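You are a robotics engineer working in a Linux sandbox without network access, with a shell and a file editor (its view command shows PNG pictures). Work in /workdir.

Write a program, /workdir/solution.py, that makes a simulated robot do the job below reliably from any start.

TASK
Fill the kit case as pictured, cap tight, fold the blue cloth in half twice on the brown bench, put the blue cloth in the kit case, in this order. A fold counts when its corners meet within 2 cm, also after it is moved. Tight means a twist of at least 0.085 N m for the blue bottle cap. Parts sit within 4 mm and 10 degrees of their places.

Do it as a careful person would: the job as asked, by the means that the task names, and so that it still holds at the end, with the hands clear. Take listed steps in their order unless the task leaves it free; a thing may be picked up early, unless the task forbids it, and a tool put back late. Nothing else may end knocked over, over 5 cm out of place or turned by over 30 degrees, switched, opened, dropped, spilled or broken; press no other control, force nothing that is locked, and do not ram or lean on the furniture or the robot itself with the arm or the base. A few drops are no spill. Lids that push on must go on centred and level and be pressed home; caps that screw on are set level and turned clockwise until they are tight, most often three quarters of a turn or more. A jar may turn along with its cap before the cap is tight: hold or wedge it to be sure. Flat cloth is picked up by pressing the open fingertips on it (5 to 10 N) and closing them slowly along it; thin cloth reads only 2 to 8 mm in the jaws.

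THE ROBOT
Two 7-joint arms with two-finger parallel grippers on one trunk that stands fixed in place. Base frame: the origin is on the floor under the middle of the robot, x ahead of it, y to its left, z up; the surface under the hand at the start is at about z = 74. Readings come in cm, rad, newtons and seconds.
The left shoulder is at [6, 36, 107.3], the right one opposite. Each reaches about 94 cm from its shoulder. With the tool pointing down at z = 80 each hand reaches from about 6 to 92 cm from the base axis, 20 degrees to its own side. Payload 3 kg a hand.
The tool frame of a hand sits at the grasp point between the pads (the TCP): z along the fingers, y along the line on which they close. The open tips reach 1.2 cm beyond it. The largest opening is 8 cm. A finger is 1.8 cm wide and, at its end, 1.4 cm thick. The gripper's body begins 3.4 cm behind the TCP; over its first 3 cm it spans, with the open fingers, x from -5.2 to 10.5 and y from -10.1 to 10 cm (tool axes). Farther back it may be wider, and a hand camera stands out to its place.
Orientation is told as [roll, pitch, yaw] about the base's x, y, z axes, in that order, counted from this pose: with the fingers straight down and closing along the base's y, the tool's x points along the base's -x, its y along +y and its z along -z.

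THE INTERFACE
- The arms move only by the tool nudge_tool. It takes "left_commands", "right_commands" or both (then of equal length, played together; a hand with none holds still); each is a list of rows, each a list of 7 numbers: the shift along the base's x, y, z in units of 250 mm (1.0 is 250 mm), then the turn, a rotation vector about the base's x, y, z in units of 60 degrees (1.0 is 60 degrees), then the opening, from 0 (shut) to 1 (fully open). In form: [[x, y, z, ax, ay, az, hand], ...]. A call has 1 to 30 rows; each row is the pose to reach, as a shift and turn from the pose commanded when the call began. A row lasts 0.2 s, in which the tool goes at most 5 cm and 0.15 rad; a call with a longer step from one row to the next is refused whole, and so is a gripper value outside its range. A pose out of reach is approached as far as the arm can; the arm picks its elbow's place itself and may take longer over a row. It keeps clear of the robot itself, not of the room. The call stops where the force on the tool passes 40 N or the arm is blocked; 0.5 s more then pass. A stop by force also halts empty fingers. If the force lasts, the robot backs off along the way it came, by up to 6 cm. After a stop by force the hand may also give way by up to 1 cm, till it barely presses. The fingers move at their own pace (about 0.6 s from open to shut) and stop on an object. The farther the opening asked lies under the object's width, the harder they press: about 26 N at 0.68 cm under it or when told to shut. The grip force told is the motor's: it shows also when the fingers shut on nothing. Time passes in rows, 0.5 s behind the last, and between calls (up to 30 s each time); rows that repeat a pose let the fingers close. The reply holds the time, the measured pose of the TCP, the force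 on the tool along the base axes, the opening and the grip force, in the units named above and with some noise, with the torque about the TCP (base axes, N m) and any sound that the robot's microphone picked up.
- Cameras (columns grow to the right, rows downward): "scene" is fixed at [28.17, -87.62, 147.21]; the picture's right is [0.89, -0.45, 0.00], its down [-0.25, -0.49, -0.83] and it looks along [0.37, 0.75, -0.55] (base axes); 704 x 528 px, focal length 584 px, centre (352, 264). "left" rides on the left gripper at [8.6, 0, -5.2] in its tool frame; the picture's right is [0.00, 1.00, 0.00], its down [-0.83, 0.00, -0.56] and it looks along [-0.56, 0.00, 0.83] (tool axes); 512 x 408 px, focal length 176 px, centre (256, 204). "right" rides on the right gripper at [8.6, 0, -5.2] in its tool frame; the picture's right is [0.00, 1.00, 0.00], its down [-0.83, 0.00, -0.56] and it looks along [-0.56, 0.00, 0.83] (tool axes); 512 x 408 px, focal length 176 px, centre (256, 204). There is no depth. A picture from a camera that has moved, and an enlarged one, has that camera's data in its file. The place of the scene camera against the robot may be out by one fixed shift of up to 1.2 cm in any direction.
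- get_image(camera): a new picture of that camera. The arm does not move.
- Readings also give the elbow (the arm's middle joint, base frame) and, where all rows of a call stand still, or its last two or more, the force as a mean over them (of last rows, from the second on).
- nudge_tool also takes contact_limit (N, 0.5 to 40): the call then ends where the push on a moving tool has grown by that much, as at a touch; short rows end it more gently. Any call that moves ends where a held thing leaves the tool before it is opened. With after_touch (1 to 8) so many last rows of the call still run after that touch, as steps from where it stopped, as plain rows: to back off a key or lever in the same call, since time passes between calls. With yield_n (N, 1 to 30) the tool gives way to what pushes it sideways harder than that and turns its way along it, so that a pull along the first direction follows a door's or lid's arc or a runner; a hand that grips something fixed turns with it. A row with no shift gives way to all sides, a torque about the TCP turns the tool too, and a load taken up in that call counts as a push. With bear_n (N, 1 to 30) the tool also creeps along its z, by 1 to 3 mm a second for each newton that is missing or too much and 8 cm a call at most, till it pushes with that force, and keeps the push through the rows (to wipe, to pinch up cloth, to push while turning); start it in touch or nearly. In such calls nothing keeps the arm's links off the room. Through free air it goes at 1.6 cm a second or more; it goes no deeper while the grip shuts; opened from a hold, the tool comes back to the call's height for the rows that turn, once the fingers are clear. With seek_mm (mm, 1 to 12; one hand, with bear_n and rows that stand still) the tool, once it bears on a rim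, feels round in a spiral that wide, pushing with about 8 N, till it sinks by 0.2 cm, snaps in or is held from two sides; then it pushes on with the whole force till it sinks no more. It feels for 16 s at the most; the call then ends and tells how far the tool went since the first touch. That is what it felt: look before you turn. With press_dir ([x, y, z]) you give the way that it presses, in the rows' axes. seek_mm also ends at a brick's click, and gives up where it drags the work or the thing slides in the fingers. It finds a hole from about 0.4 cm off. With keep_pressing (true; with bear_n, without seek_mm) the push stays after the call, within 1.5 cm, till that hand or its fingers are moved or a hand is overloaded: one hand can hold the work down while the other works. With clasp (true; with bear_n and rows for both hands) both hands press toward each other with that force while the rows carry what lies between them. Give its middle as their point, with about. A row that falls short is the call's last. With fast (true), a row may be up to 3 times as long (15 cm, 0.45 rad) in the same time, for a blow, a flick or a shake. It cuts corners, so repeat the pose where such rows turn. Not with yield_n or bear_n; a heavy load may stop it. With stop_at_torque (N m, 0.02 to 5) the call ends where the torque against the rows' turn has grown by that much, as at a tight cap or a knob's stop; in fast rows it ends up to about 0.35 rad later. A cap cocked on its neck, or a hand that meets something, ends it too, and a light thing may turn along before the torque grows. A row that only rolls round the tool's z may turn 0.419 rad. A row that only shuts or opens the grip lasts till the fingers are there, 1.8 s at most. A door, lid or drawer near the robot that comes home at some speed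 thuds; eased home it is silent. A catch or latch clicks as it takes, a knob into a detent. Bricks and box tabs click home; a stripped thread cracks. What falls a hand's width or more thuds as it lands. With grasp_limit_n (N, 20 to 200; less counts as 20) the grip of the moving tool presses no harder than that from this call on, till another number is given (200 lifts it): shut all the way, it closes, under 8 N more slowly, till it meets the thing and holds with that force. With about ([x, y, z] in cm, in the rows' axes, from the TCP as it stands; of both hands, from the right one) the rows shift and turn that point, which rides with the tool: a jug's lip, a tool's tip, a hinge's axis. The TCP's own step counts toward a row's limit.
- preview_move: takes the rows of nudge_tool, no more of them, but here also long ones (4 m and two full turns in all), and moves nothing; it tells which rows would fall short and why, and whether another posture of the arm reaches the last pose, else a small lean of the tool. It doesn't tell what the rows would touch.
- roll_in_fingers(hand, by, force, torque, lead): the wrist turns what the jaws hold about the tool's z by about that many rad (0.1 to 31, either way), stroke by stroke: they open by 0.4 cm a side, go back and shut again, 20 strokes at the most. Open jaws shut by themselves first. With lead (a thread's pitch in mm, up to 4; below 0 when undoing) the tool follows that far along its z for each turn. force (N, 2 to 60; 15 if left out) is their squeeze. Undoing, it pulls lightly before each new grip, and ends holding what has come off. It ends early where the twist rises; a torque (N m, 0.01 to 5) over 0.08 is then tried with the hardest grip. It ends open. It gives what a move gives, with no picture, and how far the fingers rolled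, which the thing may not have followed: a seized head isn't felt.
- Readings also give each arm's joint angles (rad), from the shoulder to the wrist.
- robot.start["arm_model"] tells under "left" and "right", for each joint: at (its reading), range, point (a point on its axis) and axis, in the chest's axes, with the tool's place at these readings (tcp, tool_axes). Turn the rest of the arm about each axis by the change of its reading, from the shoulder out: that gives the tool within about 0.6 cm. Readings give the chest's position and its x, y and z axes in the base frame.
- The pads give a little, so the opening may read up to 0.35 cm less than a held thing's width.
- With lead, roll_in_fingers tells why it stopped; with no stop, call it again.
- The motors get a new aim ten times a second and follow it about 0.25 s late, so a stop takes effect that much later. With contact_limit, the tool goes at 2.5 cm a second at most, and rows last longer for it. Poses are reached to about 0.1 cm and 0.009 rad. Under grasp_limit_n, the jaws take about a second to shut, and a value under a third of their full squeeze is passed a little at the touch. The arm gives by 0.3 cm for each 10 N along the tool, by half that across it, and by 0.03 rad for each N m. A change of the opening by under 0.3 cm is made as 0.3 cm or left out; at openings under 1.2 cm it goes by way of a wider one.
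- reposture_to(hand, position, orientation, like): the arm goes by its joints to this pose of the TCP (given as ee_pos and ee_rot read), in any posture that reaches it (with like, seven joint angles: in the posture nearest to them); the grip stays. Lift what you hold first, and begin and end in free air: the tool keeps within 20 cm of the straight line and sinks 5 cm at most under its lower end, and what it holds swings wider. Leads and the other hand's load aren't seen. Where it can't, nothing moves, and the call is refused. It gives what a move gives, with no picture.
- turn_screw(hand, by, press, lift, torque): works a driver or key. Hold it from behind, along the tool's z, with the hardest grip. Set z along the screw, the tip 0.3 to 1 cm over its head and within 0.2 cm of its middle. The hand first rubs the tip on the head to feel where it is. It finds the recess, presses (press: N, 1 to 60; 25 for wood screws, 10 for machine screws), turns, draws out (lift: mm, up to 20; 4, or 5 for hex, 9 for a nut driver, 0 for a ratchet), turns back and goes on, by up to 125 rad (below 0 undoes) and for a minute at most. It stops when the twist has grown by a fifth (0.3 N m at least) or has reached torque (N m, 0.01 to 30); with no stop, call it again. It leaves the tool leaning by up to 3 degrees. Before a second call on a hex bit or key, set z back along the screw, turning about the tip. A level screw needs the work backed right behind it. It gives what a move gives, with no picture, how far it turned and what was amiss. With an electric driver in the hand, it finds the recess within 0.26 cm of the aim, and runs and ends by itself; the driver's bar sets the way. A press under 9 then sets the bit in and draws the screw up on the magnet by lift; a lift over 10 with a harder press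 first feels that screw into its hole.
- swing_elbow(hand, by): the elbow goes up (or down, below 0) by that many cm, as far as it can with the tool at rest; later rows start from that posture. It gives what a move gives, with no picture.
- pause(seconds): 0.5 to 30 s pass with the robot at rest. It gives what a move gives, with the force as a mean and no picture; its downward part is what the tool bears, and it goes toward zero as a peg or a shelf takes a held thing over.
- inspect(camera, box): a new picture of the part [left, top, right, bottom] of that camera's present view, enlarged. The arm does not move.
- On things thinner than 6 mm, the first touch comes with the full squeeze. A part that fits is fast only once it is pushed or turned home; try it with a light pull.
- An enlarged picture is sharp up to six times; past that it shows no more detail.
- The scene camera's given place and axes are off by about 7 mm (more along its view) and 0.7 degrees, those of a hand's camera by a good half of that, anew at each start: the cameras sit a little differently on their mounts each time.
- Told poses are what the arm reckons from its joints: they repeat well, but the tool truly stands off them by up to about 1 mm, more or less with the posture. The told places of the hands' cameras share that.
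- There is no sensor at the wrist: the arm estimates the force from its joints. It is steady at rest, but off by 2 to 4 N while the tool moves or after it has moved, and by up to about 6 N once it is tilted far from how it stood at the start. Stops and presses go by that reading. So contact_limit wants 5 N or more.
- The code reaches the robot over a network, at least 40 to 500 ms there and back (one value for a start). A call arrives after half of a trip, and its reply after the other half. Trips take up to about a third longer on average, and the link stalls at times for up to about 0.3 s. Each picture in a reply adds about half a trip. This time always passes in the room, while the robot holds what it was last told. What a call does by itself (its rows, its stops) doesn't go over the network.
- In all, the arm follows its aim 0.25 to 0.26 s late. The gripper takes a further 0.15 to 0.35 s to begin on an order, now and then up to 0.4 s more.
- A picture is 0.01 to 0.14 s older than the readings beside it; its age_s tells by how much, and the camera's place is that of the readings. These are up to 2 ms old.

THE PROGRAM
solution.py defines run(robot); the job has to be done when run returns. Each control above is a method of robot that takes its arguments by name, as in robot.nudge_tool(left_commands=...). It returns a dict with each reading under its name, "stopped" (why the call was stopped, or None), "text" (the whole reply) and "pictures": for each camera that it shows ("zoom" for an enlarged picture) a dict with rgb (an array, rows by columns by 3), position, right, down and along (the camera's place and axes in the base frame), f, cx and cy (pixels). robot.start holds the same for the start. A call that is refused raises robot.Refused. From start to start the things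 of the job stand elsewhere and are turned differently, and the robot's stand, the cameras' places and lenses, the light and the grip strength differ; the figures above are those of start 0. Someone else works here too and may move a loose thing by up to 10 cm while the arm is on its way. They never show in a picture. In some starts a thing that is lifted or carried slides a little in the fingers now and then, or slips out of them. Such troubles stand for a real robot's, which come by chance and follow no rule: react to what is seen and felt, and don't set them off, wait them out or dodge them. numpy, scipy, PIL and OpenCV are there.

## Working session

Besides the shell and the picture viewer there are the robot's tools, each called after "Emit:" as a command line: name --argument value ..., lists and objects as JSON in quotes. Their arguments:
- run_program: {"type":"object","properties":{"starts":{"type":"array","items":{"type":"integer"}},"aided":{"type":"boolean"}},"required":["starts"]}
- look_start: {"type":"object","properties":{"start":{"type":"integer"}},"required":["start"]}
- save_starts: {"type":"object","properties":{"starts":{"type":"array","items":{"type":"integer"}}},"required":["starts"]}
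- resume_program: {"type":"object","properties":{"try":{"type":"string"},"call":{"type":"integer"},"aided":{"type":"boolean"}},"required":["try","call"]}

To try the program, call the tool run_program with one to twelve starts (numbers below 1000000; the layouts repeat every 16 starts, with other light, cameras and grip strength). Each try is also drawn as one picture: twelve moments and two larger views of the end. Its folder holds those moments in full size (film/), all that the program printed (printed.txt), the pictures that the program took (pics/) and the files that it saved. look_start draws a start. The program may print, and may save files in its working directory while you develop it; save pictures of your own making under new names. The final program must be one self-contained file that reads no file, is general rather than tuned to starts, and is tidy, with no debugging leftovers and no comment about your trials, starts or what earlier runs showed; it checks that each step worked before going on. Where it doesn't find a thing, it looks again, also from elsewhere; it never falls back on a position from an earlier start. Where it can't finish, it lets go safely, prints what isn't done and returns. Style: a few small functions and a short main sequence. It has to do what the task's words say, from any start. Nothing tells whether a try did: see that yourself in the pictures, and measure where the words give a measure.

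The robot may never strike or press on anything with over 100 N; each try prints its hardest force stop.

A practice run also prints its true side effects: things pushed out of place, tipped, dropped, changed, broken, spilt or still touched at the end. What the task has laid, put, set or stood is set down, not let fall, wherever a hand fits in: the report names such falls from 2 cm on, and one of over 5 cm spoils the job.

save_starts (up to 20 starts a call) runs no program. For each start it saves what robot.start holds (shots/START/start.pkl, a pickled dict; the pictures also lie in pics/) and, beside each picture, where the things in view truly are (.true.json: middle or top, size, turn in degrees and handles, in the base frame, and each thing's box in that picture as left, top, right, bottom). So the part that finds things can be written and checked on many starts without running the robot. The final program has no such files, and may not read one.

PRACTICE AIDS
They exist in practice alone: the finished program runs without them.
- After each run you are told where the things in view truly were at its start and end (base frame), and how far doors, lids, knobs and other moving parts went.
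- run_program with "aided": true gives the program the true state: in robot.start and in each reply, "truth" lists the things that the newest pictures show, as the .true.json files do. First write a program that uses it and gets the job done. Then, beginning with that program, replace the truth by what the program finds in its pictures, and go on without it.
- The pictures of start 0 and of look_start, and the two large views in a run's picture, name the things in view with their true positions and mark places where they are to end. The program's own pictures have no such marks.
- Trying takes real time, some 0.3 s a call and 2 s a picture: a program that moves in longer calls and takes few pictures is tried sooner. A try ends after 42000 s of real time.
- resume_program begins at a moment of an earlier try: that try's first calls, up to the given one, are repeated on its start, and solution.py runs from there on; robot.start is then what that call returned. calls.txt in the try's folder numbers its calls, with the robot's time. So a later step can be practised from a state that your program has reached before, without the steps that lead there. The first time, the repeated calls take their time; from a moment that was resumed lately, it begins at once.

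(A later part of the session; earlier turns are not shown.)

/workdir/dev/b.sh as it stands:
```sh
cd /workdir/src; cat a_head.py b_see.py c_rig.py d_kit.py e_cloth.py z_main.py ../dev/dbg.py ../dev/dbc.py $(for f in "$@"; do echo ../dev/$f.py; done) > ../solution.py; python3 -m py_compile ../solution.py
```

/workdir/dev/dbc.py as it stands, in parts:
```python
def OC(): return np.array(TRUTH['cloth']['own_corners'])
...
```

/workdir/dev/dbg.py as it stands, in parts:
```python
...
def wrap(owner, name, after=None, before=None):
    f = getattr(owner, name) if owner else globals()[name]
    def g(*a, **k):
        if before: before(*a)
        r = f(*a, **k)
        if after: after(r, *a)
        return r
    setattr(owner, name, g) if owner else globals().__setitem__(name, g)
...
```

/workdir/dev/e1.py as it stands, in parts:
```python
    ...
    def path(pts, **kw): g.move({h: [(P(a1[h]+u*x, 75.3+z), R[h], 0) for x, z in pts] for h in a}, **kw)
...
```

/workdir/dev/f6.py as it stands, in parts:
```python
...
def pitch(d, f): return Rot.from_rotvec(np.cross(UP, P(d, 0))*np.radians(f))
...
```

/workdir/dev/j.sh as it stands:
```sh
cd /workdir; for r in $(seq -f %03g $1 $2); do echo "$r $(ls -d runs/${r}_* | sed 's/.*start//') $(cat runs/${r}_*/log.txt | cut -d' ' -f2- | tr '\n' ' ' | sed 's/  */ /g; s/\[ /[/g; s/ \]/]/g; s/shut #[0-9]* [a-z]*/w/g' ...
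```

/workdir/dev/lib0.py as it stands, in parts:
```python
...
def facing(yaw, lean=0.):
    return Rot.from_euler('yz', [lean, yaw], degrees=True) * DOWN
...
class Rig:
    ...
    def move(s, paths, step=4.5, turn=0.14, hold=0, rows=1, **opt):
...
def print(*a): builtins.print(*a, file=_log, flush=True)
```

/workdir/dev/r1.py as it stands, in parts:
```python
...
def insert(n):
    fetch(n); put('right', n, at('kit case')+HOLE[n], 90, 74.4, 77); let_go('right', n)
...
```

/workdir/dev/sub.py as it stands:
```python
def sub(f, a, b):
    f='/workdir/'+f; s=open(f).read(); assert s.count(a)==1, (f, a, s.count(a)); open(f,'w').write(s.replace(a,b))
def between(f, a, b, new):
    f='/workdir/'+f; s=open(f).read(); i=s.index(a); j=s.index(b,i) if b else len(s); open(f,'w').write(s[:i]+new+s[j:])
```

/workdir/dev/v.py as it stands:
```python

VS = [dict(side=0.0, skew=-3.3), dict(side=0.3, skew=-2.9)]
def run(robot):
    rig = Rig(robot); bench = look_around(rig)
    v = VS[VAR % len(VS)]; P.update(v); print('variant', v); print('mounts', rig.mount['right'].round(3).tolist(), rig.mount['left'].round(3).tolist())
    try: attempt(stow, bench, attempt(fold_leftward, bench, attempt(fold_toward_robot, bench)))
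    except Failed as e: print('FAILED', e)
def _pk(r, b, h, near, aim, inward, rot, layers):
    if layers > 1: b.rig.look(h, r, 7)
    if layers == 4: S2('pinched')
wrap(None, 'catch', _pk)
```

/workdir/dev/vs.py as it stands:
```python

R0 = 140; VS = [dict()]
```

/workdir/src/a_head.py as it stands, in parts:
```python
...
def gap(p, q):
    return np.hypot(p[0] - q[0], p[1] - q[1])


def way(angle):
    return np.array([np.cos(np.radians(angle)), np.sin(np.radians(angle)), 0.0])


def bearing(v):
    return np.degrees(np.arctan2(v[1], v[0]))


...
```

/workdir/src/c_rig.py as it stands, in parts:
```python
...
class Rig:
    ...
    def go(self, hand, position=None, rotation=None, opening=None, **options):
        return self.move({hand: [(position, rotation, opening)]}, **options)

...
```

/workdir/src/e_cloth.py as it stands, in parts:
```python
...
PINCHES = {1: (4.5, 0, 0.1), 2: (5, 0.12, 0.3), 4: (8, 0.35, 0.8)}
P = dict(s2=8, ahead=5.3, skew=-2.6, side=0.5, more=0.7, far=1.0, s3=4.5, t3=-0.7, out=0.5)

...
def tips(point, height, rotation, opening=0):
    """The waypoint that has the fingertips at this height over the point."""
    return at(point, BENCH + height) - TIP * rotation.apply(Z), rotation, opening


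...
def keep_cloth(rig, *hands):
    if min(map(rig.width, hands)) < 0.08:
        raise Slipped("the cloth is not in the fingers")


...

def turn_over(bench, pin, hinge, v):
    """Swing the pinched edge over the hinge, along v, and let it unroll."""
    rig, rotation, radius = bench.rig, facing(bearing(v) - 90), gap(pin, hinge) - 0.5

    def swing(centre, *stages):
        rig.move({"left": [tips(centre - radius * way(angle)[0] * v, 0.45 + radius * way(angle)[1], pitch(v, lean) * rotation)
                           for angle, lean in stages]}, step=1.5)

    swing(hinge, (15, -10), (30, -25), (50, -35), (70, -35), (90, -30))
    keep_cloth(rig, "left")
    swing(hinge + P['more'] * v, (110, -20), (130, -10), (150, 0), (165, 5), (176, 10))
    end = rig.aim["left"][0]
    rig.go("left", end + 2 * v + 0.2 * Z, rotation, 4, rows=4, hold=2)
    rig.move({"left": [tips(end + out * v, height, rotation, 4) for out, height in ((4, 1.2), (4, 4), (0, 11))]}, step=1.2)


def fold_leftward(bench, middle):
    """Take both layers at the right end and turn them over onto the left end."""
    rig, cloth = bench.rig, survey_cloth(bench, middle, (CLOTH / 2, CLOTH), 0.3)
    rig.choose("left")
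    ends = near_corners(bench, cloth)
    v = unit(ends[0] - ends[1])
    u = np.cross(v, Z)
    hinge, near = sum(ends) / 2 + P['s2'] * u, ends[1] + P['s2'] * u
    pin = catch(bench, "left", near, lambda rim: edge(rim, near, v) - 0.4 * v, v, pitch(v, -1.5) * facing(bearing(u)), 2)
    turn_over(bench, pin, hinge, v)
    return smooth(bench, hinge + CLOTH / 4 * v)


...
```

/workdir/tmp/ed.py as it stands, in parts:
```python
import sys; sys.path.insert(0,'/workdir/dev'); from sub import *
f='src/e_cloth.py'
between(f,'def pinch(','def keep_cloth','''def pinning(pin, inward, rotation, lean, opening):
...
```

Emit:
resume_program --try "133_start90" --call 82 --aided true

```text
start 90: the program ran to its end; ended at 176 s after 9 calls; force stops 0; side effects: none; picture: runs/140_start90/film.png
truly, at the start (base frame, cm): silver dip bottle middle [39.0, 36.8, 77.6], turned -144.0 degrees; red polish pot middle [48.9, 32.5, 76.1], turned -74.0 degrees; round brush middle [51.5, 39.3, 79.2], turned 96.0 degrees; blue bottle cap middle [42.9, 53.5, 74.8], turned 52.0 degrees; white pot lid middle [35.7, 28.7, 74.5], turned -115.0 degrees; blue cloth middle [53.0, 6.7, 74.0], its own corners [[36.9, 22.0, 74.1], [37.7, -8.2, 74.1], [68.1, -8.0, 74.1], [67.3, 22.2, 74.1]], 100% lying open; brown bench top [64.0, 8.0, 74.0], turned -90.0 degrees; kit case top [46.0, -22.0, 74.4], turned -90.0 degrees; brush block middle [51.5, 39.3, 75.2], turned -84.0 degrees; care kit leaflet middle [82.1, 19.6, 87.3], turned -103.0 degrees; kit case middle [49.0, -22.0, 75.5], turned -90.0 degrees
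truly, at the end (base frame, cm): silver dip bottle middle [39.0, 36.8, 77.6], turned -144.0 degrees; red polish pot middle [48.9, 32.5, 76.1], turned -74.0 degrees; round brush middle [51.5, 39.3, 79.2], turned 96.0 degrees; blue bottle cap middle [42.9, 53.5, 74.8], turned 52.0 degrees; white pot lid middle [35.7, 28.7, 74.5], turned -115.0 degrees; blue cloth middle [44.7, 15.7, 74.6], its own corners [[37.5, 23.0, 74.1], [37.9, 23.1, 75.2], [37.9, 22.6, 75.2], [38.1, 23.0, 74.1]], 26% lying open; brown bench top [64.0, 8.0, 74.0], turned -90.0 degrees; kit case top [46.0, -22.0, 74.4], turned -90.0 degrees; brush block middle [51.5, 39.3, 75.2], turned -84.0 degrees; care kit leaflet middle [82.1, 19.6, 87.3], turned -103.0 degrees; kit case middle [49.0, -22.0, 75.5], turned -90.0 degrees
```

Emit:
resume_program --try "133_start93" --call 82 --aided true

```text
start 93: the program ran to its end; ended at 196 s after 9 calls; force stops 0; side effects: none; picture: runs/141_start93/film.png
truly, at the start (base frame, cm): silver dip bottle middle [49.0, 33.3, 77.6], turned 43.0 degrees; red polish pot middle [53.9, 23.8, 76.1], turned -135.0 degrees; round brush middle [63.9, 19.2, 79.2], turned 95.0 degrees; blue bottle cap middle [47.2, 21.2, 74.8], turned 39.0 degrees; white pot lid middle [64.6, 34.8, 74.5], turned 169.0 degrees; blue cloth middle [57.0, -3.2, 74.0], its own corners [[39.2, 10.1, 74.1], [43.6, -19.8, 74.1], [73.7, -16.0, 74.1], [69.4, 13.9, 74.1]], 100% lying open; brown bench top [69.0, -2.0, 74.0], turned -90.0 degrees; kit case top [51.0, -32.0, 74.4], turned -90.0 degrees; brush block middle [63.9, 19.2, 75.2], turned -85.0 degrees; kit case middle [54.0, -32.0, 75.5], turned -90.0 degrees
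truly, at the end (base frame, cm): silver dip bottle middle [49.0, 33.3, 77.6], turned 43.0 degrees; red polish pot middle [53.9, 23.8, 76.1], turned -135.0 degrees; blue bottle cap middle [47.2, 21.2, 74.8], turned 39.0 degrees; blue cloth middle [49.7, 6.4, 74.6], its own corners [[42.5, 13.2, 74.2], [42.8, 14.0, 74.9], [42.7, 13.5, 75.0], [43.0, 13.4, 74.1]], 26% lying open; brown bench top [69.0, -2.0, 74.0], turned -90.0 degrees; kit case top [51.0, -32.0, 74.4], turned -90.0 degrees; brush block middle [63.9, 19.2, 75.2], turned -85.0 degrees; care kit leaflet middle [88.5, 1.6, 87.3], turned -79.0 degrees; kit case middle [54.0, -32.0, 75.5], turned -90.0 degrees
```

Emit:
resume_program --try "133_start76" --call 75 --aided true

```text
start 76: the program ran to its end; ended at 169 s after 9 calls; force stops 0; side effects: none; picture: runs/142_start76/film.png
truly, at the start (base frame, cm): silver dip bottle middle [64.6, 27.9, 77.6], turned -18.0 degrees; red polish pot middle [48.7, 21.5, 76.1], turned 161.0 degrees; round brush middle [70.7, 20.5, 79.2], turned 67.0 degrees; blue bottle cap middle [58.5, 32.6, 74.8], turned -101.0 degrees; white pot lid middle [44.9, 28.4, 74.5], turned -148.0 degrees; blue cloth middle [49.7, -7.0, 74.0], its own corners [[31.3, 5.4, 74.1], [37.2, -24.3, 74.1], [67.1, -18.9, 74.1], [61.2, 10.8, 74.1]], 100% lying open; brown bench top [64.0, -7.0, 74.0], turned -90.0 degrees; kit case top [46.0, -37.0, 74.4], turned -90.0 degrees; care kit leaflet middle [84.4, -12.3, 87.3], turned -87.0 degrees; brush block middle [70.7, 20.5, 75.2], turned -113.0 degrees; kit case middle [49.0, -37.0, 75.5], turned -90.0 degrees
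truly, at the end (base frame, cm): silver dip bottle middle [64.6, 27.9, 77.6], turned -18.0 degrees; red polish pot middle [48.7, 21.5, 76.1], turned 161.0 degrees; blue bottle cap middle [58.5, 32.6, 74.8], turned -101.0 degrees; white pot lid middle [44.9, 28.4, 74.5], turned -148.0 degrees; blue cloth middle [45.2, 1.5, 74.5], its own corners [[38.4, 8.5, 74.2], [39.0, 9.2, 75.2], [38.1, 8.4, 75.2], [38.1, 8.9, 74.1]], 26% lying open; brown bench top [64.0, -7.0, 74.0], turned -90.0 degrees; kit case top [46.0, -37.0, 74.4], turned -90.0 degrees; brush block middle [70.7, 20.5, 75.2], turned -113.0 degrees; kit case middle [49.0, -37.0, 75.5], turned -90.0 degrees; care kit leaflet middle [84.4, -12.3, 87.3], turned -87.0 degrees
```

Emit:
resume_program --try "123_start36" --call 84 --aided true

```text
start 36: the program ran to its end; ended at 171 s after 9 calls; force stops 0; side effects: none; picture: runs/143_start36/film.png
truly, at the start (base frame, cm): silver dip bottle middle [42.5, 38.1, 77.6], turned -62.0 degrees; red polish pot middle [51.6, 26.2, 76.1], turned -141.0 degrees; round brush middle [58.8, 34.0, 79.2], turned 97.0 degrees; blue bottle cap middle [57.8, 27.0, 74.8], turned -94.0 degrees; white pot lid middle [41.2, 30.8, 74.5], turned 141.0 degrees; blue cloth middle [49.1, 2.2, 74.0], its own corners [[33.4, 17.9, 74.1], [33.5, -12.3, 74.1], [63.8, -12.9, 74.1], [63.8, 17.4, 74.1]], 100% lying open; brown bench top [64.0, 3.0, 74.0], turned -90.0 degrees; kit case top [46.0, -27.0, 74.4], turned -90.0 degrees; brush block middle [58.8, 34.0, 75.2], turned -83.0 degrees; kit case middle [49.0, -27.0, 75.5], turned -90.0 degrees; care kit leaflet middle [85.4, 14.3, 87.3], turned -95.0 degrees
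truly, at the end (base frame, cm): silver dip bottle middle [42.5, 38.1, 77.6], turned -62.0 degrees; red polish pot middle [51.6, 26.2, 76.1], turned -141.0 degrees; round brush middle [58.8, 34.0, 79.2], turned 97.0 degrees; blue bottle cap middle [57.8, 27.0, 74.8], turned -94.0 degrees; white pot lid middle [41.2, 30.8, 74.5], turned 141.0 degrees; blue cloth middle [45.2, 12.2, 74.6], its own corners [[39.0, 19.4, 74.1], [41.2, 18.7, 74.4], [38.5, 20.7, 74.1], [37.8, 18.5, 74.1]], 28% lying open; brown bench top [64.0, 3.0, 74.0], turned -90.0 degrees; kit case top [46.0, -27.0, 74.4], turned -90.0 degrees; brush block middle [58.8, 34.0, 75.2], turned -83.0 degrees; care kit leaflet middle [85.4, 14.3, 87.3], turned -95.0 degrees; kit case middle [49.0, -27.0, 75.5], turned -90.0 degrees
```

```bash
cd /workdir; sh dev/j.sh 140 143
```

```text
140 90 90 {} held F 3.3 A [0. 0.] x -0.5 1.6 1.7 y 0.0 -6.9 -7.6 z 0.0 3.5 0.6 top 4.1 None SP 8.0 up F 0.1 A [0. 0.] x -0.6 -0.2 -0.2 y 0.0 0.1 -0.4 z 0.0 1.1 1.1 top 4.0 None SP 1.2 
141 93 93 {} held F 0.9 A [0. 0.] x -0.4 2.4 2.3 y -0.2 -8.2 -8.5 z 0.1 1.2 0.8 top 4.3 None SP 8.8 up F -1.5 A [0. 0.] x -0.5 -0.2 -0.3 y -0.2 0.6 0.1 z 0.1 0.8 0.9 top 3.5 None SP 1.1 
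142 76 76 {} held F -0.4 A [0. 0.1] x 0.4 1.9 1.0 y -0.4 -7.2 -7.5 z 0.1 2.0 1.0 top 4.0 None SP 7.7 up F -0.7 A [0. 0.1] x 0.3 0.9 0.0 y -0.4 0.3 -0.5 z 0.1 1.1 1.1 top 3.3 None SP 1.5 
143 36 36 {} held F -0.5 A [0. 0.] x 1.2 3.6 1.3 y 0.9 -0.2 -6.5 z 0.0 1.1 1.8 top 5.5 None SP 7.6 up F -0.7 A [0. 0.] x 1.2 3.4 0.7 y 0.9 0.2 2.2 z 0.0 0.3 0.0 top 2.6 None SP 3.4 
```

```bash
cd /workdir; for t in 132_start48 132_start32 132_start36 123_start53 123_start36 133_start67; do echo "$t $(grep -E 'shut|f1err' runs/$t/log.txt | head -4 | tr '\n' ' ' | sed 's/  */ /g') | $(grep -n inspect runs/$t/calls.txt | cut -d: -f1 | tr '\n' ' ')"; done; for r in 106 123 132 133; do for d in runs/${r}_*; do echo "${d#runs/} $(grep -B9 f1err $d/log.txt | grep -E 'shut|f1err' | sed 's/^[0-9]* *shut #[0-9]* //; s/^[0-9]* f1err//' | tr '\n' ' ' | sed 's/  */ /g')"; done; done | awk '{print}' | cut -c1-100
```

```text
132_start48 89 shut #43 right 0.22 106 shut #51 left 0.21 142 f1err [2.1 0. 0. ] [1.4 0.7 0.1] [16.3 31.2] 171 shut #76 left 0.32  | 3 5 7 9 11 13 16 19 21 23 25 27 29 31 33 36 38 45 55 56 64 67 69 71 77 81 84 90 96 98 100 106 112 
132_start32 86 shut #44 right 0.23 105 shut #54 left 0.0 123 shut #64 left 0.19 154 f1err [1.6 0.3 0.3] [0.4 1.2 0.1] [16.1 31.1]  | 3 5 7 9 11 13 15 18 20 22 24 26 28 30 32 34 37 39 46 57 68 69 76 79 81 83 89 93 96 102 107 110 112 118 125 
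132_start36 86 shut #51 right 0.23 101 shut #58 left 0.23 132 f1err [1.8 0.4 0.1] [0.5 0.9 0.1] [16. 31.] 157 shut #83 left 1.07  | 3 5 7 9 11 13 16 19 21 23 25 27 29 31 33 35 37 39 42 44 46 53 62 63 71 74 76 78 87 91 94 99 103 105 107 113 119 
123_start53 104 shut #46 right 0.2 123 shut #53 left 0.23 163 f1err [2.1 0.9 0.2] [0.2 1.4 0.1] [16.2 31.6] 196 shut #80 left 0.83  | 3 5 7 9 11 13 16 19 21 23 25 27 29 31 33 37 39 41 48 57 58 67 71 73 75 84 88 94 99 102 104 110 117 
123_start36 87 shut #51 right 0.23 102 shut #58 left 0.23 134 f1err [1.4 0.7 0.1] [0. 1.7 0.1] [16. 31.5] 159 shut #83 left 0.23  | 3 5 7 9 11 13 16 19 21 23 25 27 29 31 33 35 37 39 42 44 46 53 62 63 71 74 76 78 84 88 93 97 99 101 107 113 115 
133_start67 98 shut #52 right 0.23 112 shut #59 left 0.0 127 shut #67 left 0.2 163 f1err [-1.1 -0.4 0. ] [-0.3 0.3 0. ] [15.3 31.4]  | 3 5 7 9 11 13 16 19 21 23 25 27 29 31 33 35 37 39 43 45 47 54 62 71 72 81 85 87 89 95 103 109 112 114 120 127 
106_start0 right 0.0 right 0.24 left 0.0 left 0.22 [1.8 0.5 0.2] [0.4 1.2 0.2] [16.1 31.1] 
106_start10 right 0.21 left 0.22 [0.6 0.1 0. ] [0.6 0.8 0.1] [16.1 31.2] 
106_start12 right 0.22 left 0.22 [0.2 0.2 0.2] [-0.3 0.9 0. ] [15.6 31.2] 
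106_start13 right 0.19 left 0.19 [0. 0.1 0.1] [0.2 0.6 0.1] [15.7 31. ] 
106_start16 right 0.24 left 0.24 [0.9 0.2 0. ] [0.4 1. 0.2] [16. 31.] 
106_start19 right 0.2 left 0.2 [ 0.7 -0.1 0.2] [0.8 0.7 0.2] [16. 31.1] 
106_start20 right 0.23 left 0.21 [0.5 0.2 0. ] [0.4 0.9 0.2] [15.9 30.9] 
106_start21 right 0.23 left 0.23 [0.4 0.1 0.1] [0.5 0.7 0.2] [15.9 30.9] 
106_start26 right 0.23 left 0.23 [0.7 0.2 0.2] [-0.1 0.9 0.1] [15.8 31.1] 
106_start3 right 0.22 left 0.2 [0.2 0. 0.1] [0.8 0.6 0.2] [15.9 30.8] 
106_start4 right 0.18 left 0.18 [-0.2 -0.1 0.1] [0.6 0.5 0.2] [15.9 31.1] 
106_start5 right 0.22 left 0.22 [0.1 0. 0.2] [0.3 0.7 0.1] [15.9 31. ] 
123_start32 right 0.23 left 0.23 [0.6 0.5 0.1] [-0.2 1.6 0. ] [15.8 31.3] 
123_start35 right 0.22 left 0.22 [0.8 0.3 0.1] [0.7 1. 0.2] [16.2 31.1] 
123_start36 right 0.23 left 0.23 [1.4 0.7 0.1] [0. 1.7 0.1] [16. 31.5] 
123_start37 right 0.21 left 0.21 [0.9 0.5 0.1] [0.2 1.2 0.1] [15.9 31.2] 
123_start42 right 0.22 left 0.22 [0.5 0.5 0.1] [-0.4 1.2 0. ] [15.8 31.3] 
123_start44 right 0.23 left 0.25 [0.7 0.5 0.1] [-0.3 1.1 0. ] [15.6 31.2] 
123_start45 right 0.26 left 0.26 [0.5 0.5 0.1] [-0.3 1.2 0. ] [15.7 31.4] 
123_start48 right 0.22 left 0.22 [0.9 0.4 0.2] [0.4 1.2 0.1] [16. 31.] 
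123_start52 right 0.0 right 0.22 left 0.22 [0.6 0.2 0.2] [0.8 0.9 0.3] [15.9 31. ] 
123_start53 right 0.2 left 0.23 [2.1 0.9 0.2] [0.2 1.4 0.1] [16.2 31.6] 
123_start60 right 0.21 left 0.24 [1. 0.5 0.1] [0.1 1.3 0.2] [15.9 31.4] 
123_start61 right 0.23 left 0.24 [0.2 0.7 0.2] [-0.9 1.7 0. ] [15.5 31.5] 
132_start32 right 0.23 left 0.0 left 0.19 [1.6 0.3 0.3] [0.4 1.2 0.1] [16.1 31.1] 
132_start35 right 0.21 left 0.22 [ 0.8 -0.1 0. ] [1.1 0.6 0.1] [16.1 31.2] 
132_start36 right 0.23 left 0.23 [1.8 0.4 0.1] [0.5 0.9 0.1] [16. 31.] 
132_start42 right 0.22 left 0.25 [0.3 0.2 0.8] [0.2 0.7 0.2] [15.8 31.1] 
132_start44 right 0.23 left 0.12 left 0.23 [0.7 0.4 0.7] [-0.1 1.2 0. ] [15.8 31.4] 
132_start45 right 0.26 left 0.22 [1. 0.3 0.2] [0.5 1. 0.1] [16. 31.2] 
132_start48 right 0.22 left 0.21 [2.1 0. 0. ] [1.4 0.7 0.1] [16.3 31.2] 
132_start51 right 0.19 left 0.2 [-0.6 0. 0. ] [-0.3 0.8 0. ] [15.4 31.2] 
132_start52 right 0.22 left 0.22 [ 0. -0.2 0.1] [0.5 0.5 0.2] [15.9 30.8] 
132_start58 right 0.2 left 0.23 [ 0.4 -0.2 0.2] [1. 0.7 0.2] [16.2 31.3] 
132_start60 right 0.21 left 0.24 [0.3 0. 0.2] [0. 0.9 0.1] [15.6 31.2] 
132_start61 right 0.23 left 0.23 [-0.1 0.4 0.1] [-0.8 1.4 0. ] [15.5 31.3] 
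133_start64 right 0.22 left 0.22 [-0.5 -0.6 0. ] [0.7 0. 0.3] [15.6 31. ] 
133_start67 right 0.23 left 0.0 left 0.2 [-1.1 -0.4 0. ] [-0.3 0.3 0. ] [15.3 31.4] 
133_start68 right 0.24 left 0.24 [ 0.2 -0.6 0.2] [1.6 0.2 0.1] [16.1 31.1] 
133_start74 right 0.2 left 0.24 [ 0.2 -0.4 0.1] [1. 0.6 0.2] [16. 30.9] 
133_start76 right 0.23 left 0.21 [ 0.5 -0.6 0.2] [1.1 0.5 0.1] [16.1 31.1] 
133_start77 right 0.21 left 0.24 [ 0.2 -0.8 0.2] [1.1 0.2 0.2] [15.6 30.9] 
133_start80 right 0.25 left 0.23 [-0.2 -0.3 0.1] [0.3 1.1 0.1] [15.8 31.1] 
133_start83 right 0.23 left 0.22 [-0.3 -0.2 0.1] [0.8 0.4 0.1] [15.8 30.9] 
133_start84 right 0.21 left 0.24 [-0.6 -0.3 0. ] [0.4 0.2 0.1] [15.6 31.1] 
133_start90 right 0.2 left 0.23 [-0.5 -0.3 0. ] [0.5 0.4 0.1] [15.8 30.9] 
133_start92 right 0.1 right 0.22 left 0.19 [ 0.2 -0.3 0.2] [0.1 0.7 0.2] [15.5 31.2] 
133_start93 right 0.23 left 0.2 [-0.4 -0.5 0.1] [0.6 0.3 0.2] [15.7 31. ] 
```

```bash
cd /workdir; python3 - <<'E'
import sys; sys.path.insert(0,'dev')
from sub import *
f='src/e_cloth.py'
between(f,'def turn_over','def fold_leftward','''def turn_over(rig, pin, hinge, v):
    """Swing the pinched edge up over the hinge, draw it taut along v as it comes down, and let it unroll."""
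    rotation, radius = facing(bearing(v) - 90), gap(pin, hinge) - 0.5
    end = hinge + (radius + P['more']) * v

    def stage(point, height, lean=0, opening=0):
        return tips(point, height, pitch(v, lean) * rotation, opening)

    rig.move({"left": [stage(hinge - radius * way(angle)[0] * v, 0.45 + radius * way(angle)[1], lean)
                       for angle, lean in ((15, -10), (30, -25), (50, -35), (70, -35), (90, -30))]}, step=1.5)
    keep_cloth(rig, "left")
    rig.move({"left": [stage(end - short * v, height, lean) for short, height, lean in
                       ((9, 9.5, -15), (6.5, 8, 0), (4, 5.5, 10), (2, 3.5, 15), (0.5, 2.5, 15), (0, 1.3, 12))]}, step=1.5)
    rig.go("left", *stage(end + 2.25 * v, 1.5, 0, 4), rows=4, hold=2)
    rig.move({"left": [stage(end + beyond * v, height, 0, 4) for beyond, height in ((4.25, 1.2), (4.25, 4), (0, 11))]}, step=1.2)


''')
sub(f,"turn_over(bench, pin, hinge, v)","turn_over(rig, pin, hinge, v)")
between(f,"P = dict(","\n","P = dict(s2=8, ahead=5.15, skew=-3.4, side=0.3, more=1.5, far=1.0, s3=4.5, t3=-0.7, out=0.5)")
sub('dev/v.py',"VS = [dict(side=0.0, skew=-3.3), dict(side=0.3, skew=-2.9)]","VS = [dict()]")
open('dev/v.py','a').write('''
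CE = []
def _ce(r, rim, a):
    c = OC(); CE.append((r - c[np.argmin(np.linalg.norm(c - r, axis=1))])[:2])
wrap(None, 'corner', _ce)
wrap(None, 'fold_toward_robot', lambda r, b: print('seen', *[np.int32(np.round(10 * e)) for e in CE[2:]][1::1]))
''')
E
sh dev/b.sh v
```

```text
(no output)
```

Emit:
run_program --starts '[32,36,48,53,67,68,96,99,100,106,108,109]' --aided true

```text
start 32: the program ran to its end; ended at 237 s after 105 calls; force stops 0; side effects: none; picture: runs/144_start32/film.png
truly, at the start (base frame, cm): silver dip bottle middle [71.6, 45.4, 77.6], turned 162.0 degrees; red polish pot middle [42.6, 40.7, 76.1], turned 57.0 degrees; round brush middle [70.7, 36.8, 79.2], turned 89.0 degrees; blue bottle cap middle [42.3, 31.1, 74.8], turned 29.0 degrees; white pot lid middle [52.6, 33.1, 74.5], turned 79.0 degrees; blue cloth middle [51.8, 6.5, 74.0], its own corners [[35.5, 21.6, 74.1], [36.8, -8.7, 74.1], [67.1, -8.0, 74.1], [65.9, 22.2, 74.1]], 100% lying open; brown bench top [64.0, 8.0, 74.0], turned -90.0 degrees; kit case top [46.0, -22.0, 74.4], turned -90.0 degrees; brush block middle [70.7, 36.8, 75.2], turned -91.0 degrees; kit case middle [49.0, -22.0, 75.5], turned -90.0 degrees
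truly, at the end (base frame, cm): silver dip bottle middle [71.6, 45.4, 77.6], turned 162.0 degrees; red polish pot middle [42.6, 40.7, 76.1], turned 57.0 degrees; round brush middle [70.7, 36.8, 79.2], turned 89.0 degrees; blue bottle cap middle [42.3, 31.1, 74.8], turned 29.0 degrees; white pot lid middle [52.6, 33.1, 74.5], turned 79.0 degrees; blue cloth middle [45.8, -21.9, 75.3], its own corners [[38.2, -15.9, 74.7], [38.1, -15.7, 75.3], [37.9, -17.2, 75.3], [38.7, -15.7, 74.5]], 24% lying open; brown bench top [64.0, 8.0, 74.0], turned -90.0 degrees; kit case top [46.0, -22.0, 74.4], turned -90.0 degrees; kit case middle [49.0, -22.0, 75.5], turned -90.0 degrees; care kit leaflet middle [84.4, -3.9, 87.3], turned -85.0 degrees; brush block middle [70.7, 36.8, 75.2], turned -91.0 degrees

start 36: the program ran to its end; ended at 232 s after 117 calls; force stops 0; side effects: none; picture: runs/144_start36/film.png
truly, at the start (base frame, cm): silver dip bottle middle [42.5, 38.1, 77.6], turned -62.0 degrees; red polish pot middle [51.6, 26.2, 76.1], turned -141.0 degrees; round brush middle [58.8, 34.0, 79.2], turned 97.0 degrees; blue bottle cap middle [57.8, 27.0, 74.8], turned -94.0 degrees; white pot lid middle [41.2, 30.8, 74.5], turned 141.0 degrees; blue cloth middle [49.1, 2.2, 74.0], its own corners [[33.4, 17.9, 74.1], [33.5, -12.3, 74.1], [63.8, -12.9, 74.1], [63.8, 17.4, 74.1]], 100% lying open; brown bench top [64.0, 3.0, 74.0], turned -90.0 degrees; kit case top [46.0, -27.0, 74.4], turned -90.0 degrees; brush block middle [58.8, 34.0, 75.2], turned -83.0 degrees; kit case middle [49.0, -27.0, 75.5], turned -90.0 degrees; care kit leaflet middle [85.4, 14.3, 87.3], turned -95.0 degrees
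truly, at the end (base frame, cm): silver dip bottle middle [42.5, 38.1, 77.6], turned -62.0 degrees; red polish pot middle [51.6, 26.2, 76.1], turned -141.0 degrees; round brush middle [58.8, 34.0, 79.2], turned 97.0 degrees; blue bottle cap middle [57.8, 27.0, 74.8], turned -94.0 degrees; white pot lid middle [41.2, 30.8, 74.5], turned 141.0 degrees; blue cloth middle [46.0, -27.4, 75.1], its own corners [[37.9, -21.7, 74.7], [38.1, -21.9, 75.1], [37.3, -23.3, 74.9], [38.2, -21.3, 74.7]], 25% lying open; brown bench top [64.0, 3.0, 74.0], turned -90.0 degrees; kit case top [46.0, -27.0, 74.4], turned -90.0 degrees; kit case middle [49.0, -27.0, 75.5], turned -90.0 degrees; brush block middle [58.8, 34.0, 75.2], turned -83.0 degrees

start 48: the program ran to its end; ended at 254 s after 107 calls; force stops 0; side effects: none; picture: runs/144_start48/film.png
truly, at the start (base frame, cm): silver dip bottle middle [71.6, 45.4, 77.6], turned 162.0 degrees; red polish pot middle [42.6, 40.7, 76.1], turned 57.0 degrees; round brush middle [70.7, 36.8, 79.2], turned 89.0 degrees; blue bottle cap middle [42.3, 31.1, 74.8], turned 29.0 degrees; white pot lid middle [52.6, 33.1, 74.5], turned 79.0 degrees; blue cloth middle [51.8, 6.5, 74.0], its own corners [[35.5, 21.6, 74.1], [36.8, -8.7, 74.1], [67.1, -8.0, 74.1], [65.9, 22.2, 74.1]], 100% lying open; brown bench top [64.0, 8.0, 74.0], turned -90.0 degrees; kit case top [46.0, -22.0, 74.4], turned -90.0 degrees; care kit leaflet middle [84.4, -3.9, 87.3], turned -85.0 degrees; brush block middle [70.7, 36.8, 75.2], turned -91.0 degrees; kit case middle [49.0, -22.0, 75.5], turned -90.0 degrees
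truly, at the end (base frame, cm): silver dip bottle middle [71.6, 45.4, 77.6], turned 162.0 degrees; red polish pot middle [42.6, 40.7, 76.1], turned 57.0 degrees; round brush middle [70.7, 36.8, 79.2], turned 89.0 degrees; blue bottle cap middle [42.3, 31.1, 74.8], turned 29.0 degrees; white pot lid middle [52.6, 33.1, 74.5], turned 79.0 degrees; blue cloth middle [45.7, -22.2, 75.2], its own corners [[37.1, -16.2, 74.5], [38.4, -15.9, 75.2], [38.3, -17.3, 75.2], [38.5, -15.7, 74.6]], 24% lying open; brown bench top [64.0, 8.0, 74.0], turned -90.0 degrees; kit case top [46.0, -22.0, 74.4], turned -90.0 degrees; kit case middle [49.0, -22.0, 75.5], turned -90.0 degrees; care kit leaflet middle [84.4, -3.9, 87.3], turned -85.0 degrees; brush block middle [70.7, 36.8, 75.2], turned -91.0 degrees

start 53: the program ran to its end; ended at 280 s after 112 calls; force stops 0; side effects: none; picture: runs/144_start53/film.png
truly, at the start (base frame, cm): silver dip bottle middle [51.9, 21.6, 77.6], turned 180.0 degrees; red polish pot middle [71.7, 29.1, 76.1], turned -112.0 degrees; round brush middle [54.9, 28.2, 79.2], turned 83.0 degrees; blue bottle cap middle [68.2, 20.0, 74.8], turned -161.0 degrees; white pot lid middle [49.5, 36.3, 74.5], turned -71.0 degrees; blue cloth middle [60.0, -1.9, 74.0], its own corners [[43.7, 13.2, 74.1], [45.0, -17.1, 74.1], [75.3, -16.3, 74.1], [74.1, 13.9, 74.1]], 100% lying open; brown bench top [69.0, -2.0, 74.0], turned -90.0 degrees; kit case top [51.0, -32.0, 74.4], turned -90.0 degrees; brush block middle [54.9, 28.2, 75.2], turned -97.0 degrees; kit case middle [54.0, -32.0, 75.5], turned -90.0 degrees; care kit leaflet middle [88.3, 3.5, 87.3], turned -96.0 degrees
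truly, at the end (base frame, cm): silver dip bottle middle [48.2, 25.9, 75.8], turned 6.0 degrees; red polish pot middle [71.7, 29.1, 76.1], turned -112.0 degrees; round brush middle [54.9, 28.2, 79.2], turned 83.0 degrees; blue bottle cap middle [68.2, 20.0, 74.8], turned -161.0 degrees; white pot lid middle [49.5, 36.3, 74.5], turned -71.0 degrees; blue cloth middle [50.3, -31.9, 75.3], its own corners [[42.5, -26.6, 74.6], [43.2, -24.8, 75.3], [43.4, -26.1, 75.5], [43.1, -26.4, 74.5]], 24% lying open; brown bench top [69.0, -2.0, 74.0], turned -90.0 degrees; kit case top [51.0, -32.0, 74.4], turned -90.0 degrees; kit case middle [54.0, -32.0, 75.5], turned -90.0 degrees; brush block middle [54.9, 28.2, 75.2], turned -97.0 degrees

start 67: the program ran to its end; ended at 247 s after 119 calls; force stops 1, the hardest at 40 N; side effects: none; picture: runs/144_start67/film.png
truly, at the start (base frame, cm): silver dip bottle middle [39.7, 26.0, 77.6], turned 147.0 degrees; red polish pot middle [69.7, 16.2, 76.2], turned 85.0 degrees; round brush middle [51.9, 34.2, 79.2], turned 119.0 degrees; blue bottle cap middle [64.9, 40.7, 74.8], turned 70.0 degrees; white pot lid middle [40.7, 39.1, 74.5], turned 68.0 degrees; blue cloth middle [57.2, 5.3, 74.0], its own corners [[40.7, 20.2, 74.1], [42.4, -10.1, 74.1], [72.7, -9.0, 74.1], [71.1, 21.2, 74.1]], 100% lying open; brown bench top [64.0, 3.0, 74.0], turned -90.0 degrees; kit case top [46.0, -27.0, 74.4], turned -90.0 degrees; brush block middle [51.9, 34.2, 75.2], turned -61.0 degrees; kit case middle [49.0, -27.0, 75.5], turned -90.0 degrees; care kit leaflet middle [83.7, -9.0, 87.3], turned -94.0 degrees
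truly, at the end (base frame, cm): silver dip bottle middle [39.7, 26.0, 77.6], turned 147.0 degrees; red polish pot middle [62.0, 14.8, 76.1], turned 84.0 degrees; round brush middle [51.9, 34.2, 79.2], turned 119.0 degrees; blue bottle cap middle [64.9, 40.7, 74.8], turned 70.0 degrees; white pot lid middle [40.7, 39.1, 74.5], turned 68.0 degrees; blue cloth middle [45.5, -27.6, 75.2], its own corners [[37.0, -22.7, 74.5], [37.6, -20.9, 75.3], [38.2, -22.1, 75.1], [38.4, -22.4, 74.5]], 23% lying open; brown bench top [64.0, 3.0, 74.0], turned -90.0 degrees; kit case top [46.0, -27.0, 74.4], turned -90.0 degrees; kit case middle [49.0, -27.0, 75.5], turned -90.0 degrees; brush block middle [51.9, 34.2, 75.2], turned -61.0 degrees; care kit leaflet middle [83.7, -9.0, 87.3], turned -94.0 degrees

start 68: the program ran to its end; ended at 240 s after 107 calls; force stops 0; side effects: none; picture: runs/144_start68/film.png
truly, at the start (base frame, cm): silver dip bottle middle [42.5, 38.1, 77.6], turned -62.0 degrees; red polish pot middle [51.6, 26.2, 76.1], turned -141.0 degrees; round brush middle [58.8, 34.0, 79.2], turned 97.0 degrees; blue bottle cap middle [57.8, 26.9, 74.8], turned -94.0 degrees; white pot lid middle [41.2, 30.7, 74.5], turned 141.0 degrees; blue cloth middle [49.1, 2.2, 74.0], its own corners [[33.4, 17.9, 74.1], [33.5, -12.4, 74.1], [63.8, -12.9, 74.1], [63.8, 17.4, 74.1]], 100% lying open; brown bench top [64.0, 3.0, 74.0], turned -90.0 degrees; kit case top [46.0, -27.0, 74.4], turned -90.0 degrees; brush block middle [58.8, 34.0, 75.2], turned -83.0 degrees; kit case middle [49.0, -27.0, 75.5], turned -90.0 degrees
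truly, at the end (base frame, cm): silver dip bottle middle [42.5, 38.1, 77.6], turned -62.0 degrees; red polish pot middle [51.6, 26.2, 76.1], turned -141.0 degrees; round brush middle [58.8, 34.0, 79.2], turned 97.0 degrees; blue bottle cap middle [57.8, 26.9, 74.8], turned -94.0 degrees; white pot lid middle [41.2, 30.7, 74.5], turned 141.0 degrees; blue cloth middle [45.9, -26.7, 75.3], its own corners [[38.4, -20.3, 74.5], [38.1, -20.4, 75.0], [38.3, -21.4, 75.2], [38.9, -20.4, 74.5]], 24% lying open; brown bench top [64.0, 3.0, 74.0], turned -90.0 degrees; kit case top [46.0, -27.0, 74.4], turned -90.0 degrees; kit case middle [49.0, -27.0, 75.5], turned -90.0 degrees; brush block middle [58.8, 34.0, 75.2], turned -83.0 degrees

start 96: the program ran to its end; ended at 230 s after 105 calls; force stops 0; side effects: none; picture: runs/144_start96/film.png
truly, at the start (base frame, cm): silver dip bottle middle [71.6, 45.4, 77.6], turned 162.0 degrees; red polish pot middle [42.6, 40.7, 76.1], turned 57.0 degrees; round brush middle [70.7, 36.9, 79.2], turned 89.0 degrees; blue bottle cap middle [42.3, 31.1, 74.8], turned 29.0 degrees; white pot lid middle [52.5, 33.1, 74.5], turned 79.0 degrees; blue cloth middle [51.8, 6.5, 74.0], its own corners [[35.5, 21.6, 74.1], [36.8, -8.7, 74.1], [67.1, -8.0, 74.1], [65.9, 22.3, 74.1]], 100% lying open; brown bench top [64.0, 8.0, 74.0], turned -90.0 degrees; kit case top [46.0, -22.0, 74.4], turned -90.0 degrees; kit case middle [49.0, -22.0, 75.5], turned -90.0 degrees; brush block middle [70.7, 36.9, 75.2], turned -91.0 degrees; care kit leaflet middle [84.4, -3.9, 87.3], turned -85.0 degrees
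truly, at the end (base frame, cm): silver dip bottle middle [71.6, 45.4, 77.6], turned 162.0 degrees; red polish pot middle [42.6, 40.7, 76.1], turned 57.0 degrees; round brush middle [70.7, 36.9, 79.2], turned 89.0 degrees; blue bottle cap middle [42.3, 31.1, 74.8], turned 29.0 degrees; white pot lid middle [52.5, 33.1, 74.5], turned 79.0 degrees; blue cloth middle [45.5, -22.6, 75.4], its own corners [[37.9, -17.1, 74.7], [37.7, -17.3, 75.3], [38.3, -16.5, 75.0], [37.7, -17.2, 74.5]], 23% lying open; brown bench top [64.0, 8.0, 74.0], turned -90.0 degrees; kit case top [46.0, -22.0, 74.4], turned -90.0 degrees; kit case middle [49.0, -22.0, 75.5], turned -90.0 degrees; care kit leaflet middle [84.4, -3.9, 87.3], turned -85.0 degrees; brush block middle [70.7, 36.9, 75.2], turned -91.0 degrees

start 99: the program ran to its end; ended at 253 s after 118 calls; force stops 0; side effects: none; picture: runs/144_start99/film.png
truly, at the start (base frame, cm): silver dip bottle middle [39.7, 26.0, 77.6], turned 147.0 degrees; red polish pot middle [69.7, 16.3, 76.2], turned 85.0 degrees; round brush middle [51.9, 34.3, 79.2], turned 119.0 degrees; blue bottle cap middle [64.9, 40.7, 74.8], turned 70.0 degrees; white pot lid middle [40.7, 39.2, 74.5], turned 68.0 degrees; blue cloth middle [57.2, 5.3, 74.0], its own corners [[40.7, 20.2, 74.1], [42.4, -10.0, 74.1], [72.7, -9.0, 74.1], [71.1, 21.2, 74.1]], 100% lying open; brown bench top [64.0, 3.0, 74.0], turned -90.0 degrees; kit case top [46.0, -27.0, 74.4], turned -90.0 degrees; brush block middle [51.9, 34.3, 75.2], turned -61.0 degrees; care kit leaflet middle [83.7, -9.0, 87.3], turned -94.0 degrees; kit case middle [49.0, -27.0, 75.5], turned -90.0 degrees
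truly, at the end (base frame, cm): silver dip bottle middle [39.7, 26.0, 77.6], turned 147.0 degrees; red polish pot middle [62.6, 14.7, 76.1], turned 84.0 degrees; round brush middle [51.9, 34.3, 79.2], turned 119.0 degrees; blue bottle cap middle [64.9, 40.7, 74.8], turned 70.0 degrees; white pot lid middle [40.7, 39.2, 74.5], turned 68.0 degrees; blue cloth middle [45.8, -26.9, 75.3], its own corners [[38.3, -20.6, 74.6], [38.4, -20.6, 75.0], [37.9, -22.0, 75.1], [38.6, -20.6, 74.5]], 24% lying open; brown bench top [64.0, 3.0, 74.0], turned -90.0 degrees; kit case top [46.0, -27.0, 74.4], turned -90.0 degrees; kit case middle [49.0, -27.0, 75.5], turned -90.0 degrees; brush block middle [51.9, 34.3, 75.2], turned -61.0 degrees; care kit leaflet middle [83.7, -9.0, 87.3], turned -94.0 degrees

start 100: the program ran to its end; ended at 246 s after 113 calls; force stops 0; side effects: none; picture: runs/144_start100/film.png
truly, at the start (base frame, cm): silver dip bottle middle [42.5, 38.1, 77.6], turned -62.0 degrees; red polish pot middle [51.6, 26.2, 76.1], turned -141.0 degrees; round brush middle [58.8, 34.0, 79.2], turned 97.0 degrees; blue bottle cap middle [57.8, 27.0, 74.8], turned -94.0 degrees; white pot lid middle [41.2, 30.8, 74.5], turned 141.0 degrees; blue cloth middle [49.1, 2.2, 74.0], its own corners [[33.4, 17.9, 74.1], [33.5, -12.3, 74.1], [63.8, -12.9, 74.1], [63.8, 17.4, 74.1]], 100% lying open; brown bench top [64.0, 3.0, 74.0], turned -90.0 degrees; kit case top [46.0, -27.0, 74.4], turned -90.0 degrees; brush block middle [58.8, 34.0, 75.2], turned -83.0 degrees; kit case middle [49.0, -27.0, 75.5], turned -90.0 degrees; care kit leaflet middle [85.4, 14.3, 87.3], turned -95.0 degrees
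truly, at the end (base frame, cm): silver dip bottle middle [42.5, 38.1, 77.6], turned -62.0 degrees; red polish pot middle [51.6, 26.2, 76.1], turned -141.0 degrees; round brush middle [58.8, 34.0, 79.2], turned 97.0 degrees; blue bottle cap middle [57.8, 27.0, 74.8], turned -94.0 degrees; white pot lid middle [41.2, 30.8, 74.5], turned 141.0 degrees; blue cloth middle [45.9, -27.3, 75.3], its own corners [[38.7, -21.0, 74.6], [38.2, -20.9, 75.2], [37.9, -22.4, 75.2], [38.6, -20.9, 74.5]], 24% lying open; brown bench top [64.0, 3.0, 74.0], turned -90.0 degrees; kit case top [46.0, -27.0, 74.4], turned -90.0 degrees; kit case middle [49.0, -27.0, 75.5], turned -90.0 degrees; brush block middle [58.8, 34.0, 75.2], turned -83.0 degrees

start 106: the program ran to its end; ended at 249 s after 117 calls; force stops 0; side effects: none; picture: runs/144_start106/film.png
truly, at the start (base frame, cm): silver dip bottle middle [39.0, 36.7, 77.6], turned -144.0 degrees; red polish pot middle [48.9, 32.5, 76.1], turned -74.0 degrees; round brush middle [51.5, 39.3, 79.2], turned 96.0 degrees; blue bottle cap middle [42.9, 53.5, 74.8], turned 52.0 degrees; white pot lid middle [35.7, 28.6, 74.5], turned -115.0 degrees; blue cloth middle [53.0, 6.7, 74.0], its own corners [[36.9, 22.0, 74.1], [37.7, -8.2, 74.1], [68.1, -8.0, 74.1], [67.3, 22.2, 74.1]], 100% lying open; brown bench top [64.0, 8.0, 74.0], turned -90.0 degrees; kit case top [46.0, -22.0, 74.4], turned -90.0 degrees; brush block middle [51.5, 39.3, 75.2], turned -84.0 degrees; kit case middle [49.0, -22.0, 75.5], turned -90.0 degrees; care kit leaflet middle [82.1, 19.5, 87.3], turned -103.0 degrees
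truly, at the end (base frame, cm): silver dip bottle middle [39.0, 36.7, 77.6], turned -144.0 degrees; red polish pot middle [48.9, 32.5, 76.1], turned -74.0 degrees; round brush middle [51.5, 39.3, 79.2], turned 96.0 degrees; blue bottle cap middle [42.9, 53.5, 74.8], turned 52.0 degrees; white pot lid middle [35.7, 28.6, 74.5], turned -115.0 degrees; blue cloth middle [45.7, -22.7, 75.3], its own corners [[37.8, -17.3, 74.6], [38.4, -15.7, 75.2], [38.4, -17.1, 75.1], [38.3, -17.3, 74.5]], 23% lying open; brown bench top [64.0, 8.0, 74.0], turned -90.0 degrees; kit case top [46.0, -22.0, 74.4], turned -90.0 degrees; kit case middle [49.0, -22.0, 75.5], turned -90.0 degrees; brush block middle [51.5, 39.3, 75.2], turned -84.0 degrees

start 108: the program ran to its end; ended at 225 s after 111 calls; force stops 0; side effects: none; picture: runs/144_start108/film.png
truly, at the start (base frame, cm): silver dip bottle middle [64.6, 27.9, 77.6], turned -18.0 degrees; red polish pot middle [48.7, 21.5, 76.1], turned 161.0 degrees; round brush middle [70.7, 20.5, 79.2], turned 67.0 degrees; blue bottle cap middle [58.5, 32.6, 74.8], turned -101.0 degrees; white pot lid middle [44.9, 28.4, 74.5], turned -148.0 degrees; blue cloth middle [49.7, -7.0, 74.0], its own corners [[31.3, 5.4, 74.1], [37.2, -24.3, 74.1], [67.1, -18.9, 74.1], [61.2, 10.8, 74.1]], 100% lying open; brown bench top [64.0, -7.0, 74.0], turned -90.0 degrees; kit case top [46.0, -37.0, 74.4], turned -90.0 degrees; care kit leaflet middle [84.4, -12.3, 87.3], turned -87.0 degrees; kit case middle [49.0, -37.0, 75.5], turned -90.0 degrees; brush block middle [70.7, 20.5, 75.2], turned -113.0 degrees
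truly, at the end (base frame, cm): silver dip bottle middle [64.6, 27.9, 77.6], turned -18.0 degrees; red polish pot middle [48.7, 21.5, 76.1], turned 161.0 degrees; round brush middle [70.7, 20.5, 79.2], turned 67.0 degrees; blue bottle cap middle [58.5, 32.6, 74.8], turned -101.0 degrees; white pot lid middle [44.9, 28.4, 74.5], turned -148.0 degrees; blue cloth middle [45.9, -36.8, 75.2], its own corners [[38.6, -30.1, 74.6], [38.7, -29.9, 75.2], [38.6, -31.3, 75.2], [39.3, -30.2, 74.5]], 23% lying open; brown bench top [64.0, -7.0, 74.0], turned -90.0 degrees; kit case top [46.0, -37.0, 74.4], turned -90.0 degrees; kit case middle [49.0, -37.0, 75.5], turned -90.0 degrees; care kit leaflet middle [84.4, -12.3, 87.3], turned -87.0 degrees

start 109: the program ran to its end; ended at 234 s after 103 calls; force stops 0; side effects: none; picture: runs/144_start109/film.png
truly, at the start (base frame, cm): silver dip bottle middle [49.0, 33.4, 77.6], turned 43.0 degrees; red polish pot middle [53.9, 23.8, 76.1], turned -135.0 degrees; round brush middle [63.9, 19.2, 79.2], turned 95.0 degrees; blue bottle cap middle [47.2, 21.2, 74.8], turned 39.0 degrees; white pot lid middle [64.5, 34.8, 74.5], turned 169.0 degrees; blue cloth middle [57.0, -3.2, 74.0], its own corners [[39.2, 10.2, 74.1], [43.6, -19.8, 74.1], [73.7, -16.0, 74.1], [69.4, 13.9, 74.1]], 100% lying open; brown bench top [69.0, -2.0, 74.0], turned -90.0 degrees; kit case top [51.0, -32.0, 74.4], turned -90.0 degrees; kit case middle [54.0, -32.0, 75.5], turned -90.0 degrees; brush block middle [63.9, 19.2, 75.2], turned -85.0 degrees; care kit leaflet middle [88.5, 1.6, 87.3], turned -79.0 degrees
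truly, at the end (base frame, cm): silver dip bottle middle [49.0, 33.4, 77.6], turned 43.0 degrees; red polish pot middle [53.9, 23.8, 76.1], turned -135.0 degrees; round brush middle [63.9, 19.2, 79.2], turned 95.0 degrees; blue bottle cap middle [47.2, 21.2, 74.8], turned 39.0 degrees; white pot lid middle [64.5, 34.8, 74.5], turned 169.0 degrees; blue cloth middle [50.6, -32.0, 75.3], its own corners [[41.5, -28.0, 74.5], [43.2, -25.6, 75.2], [42.7, -26.7, 75.2], [42.9, -26.1, 74.7]], 23% lying open; brown bench top [69.0, -2.0, 74.0], turned -90.0 degrees; kit case top [51.0, -32.0, 74.4], turned -90.0 degrees; kit case middle [54.0, -32.0, 75.5], turned -90.0 degrees
```

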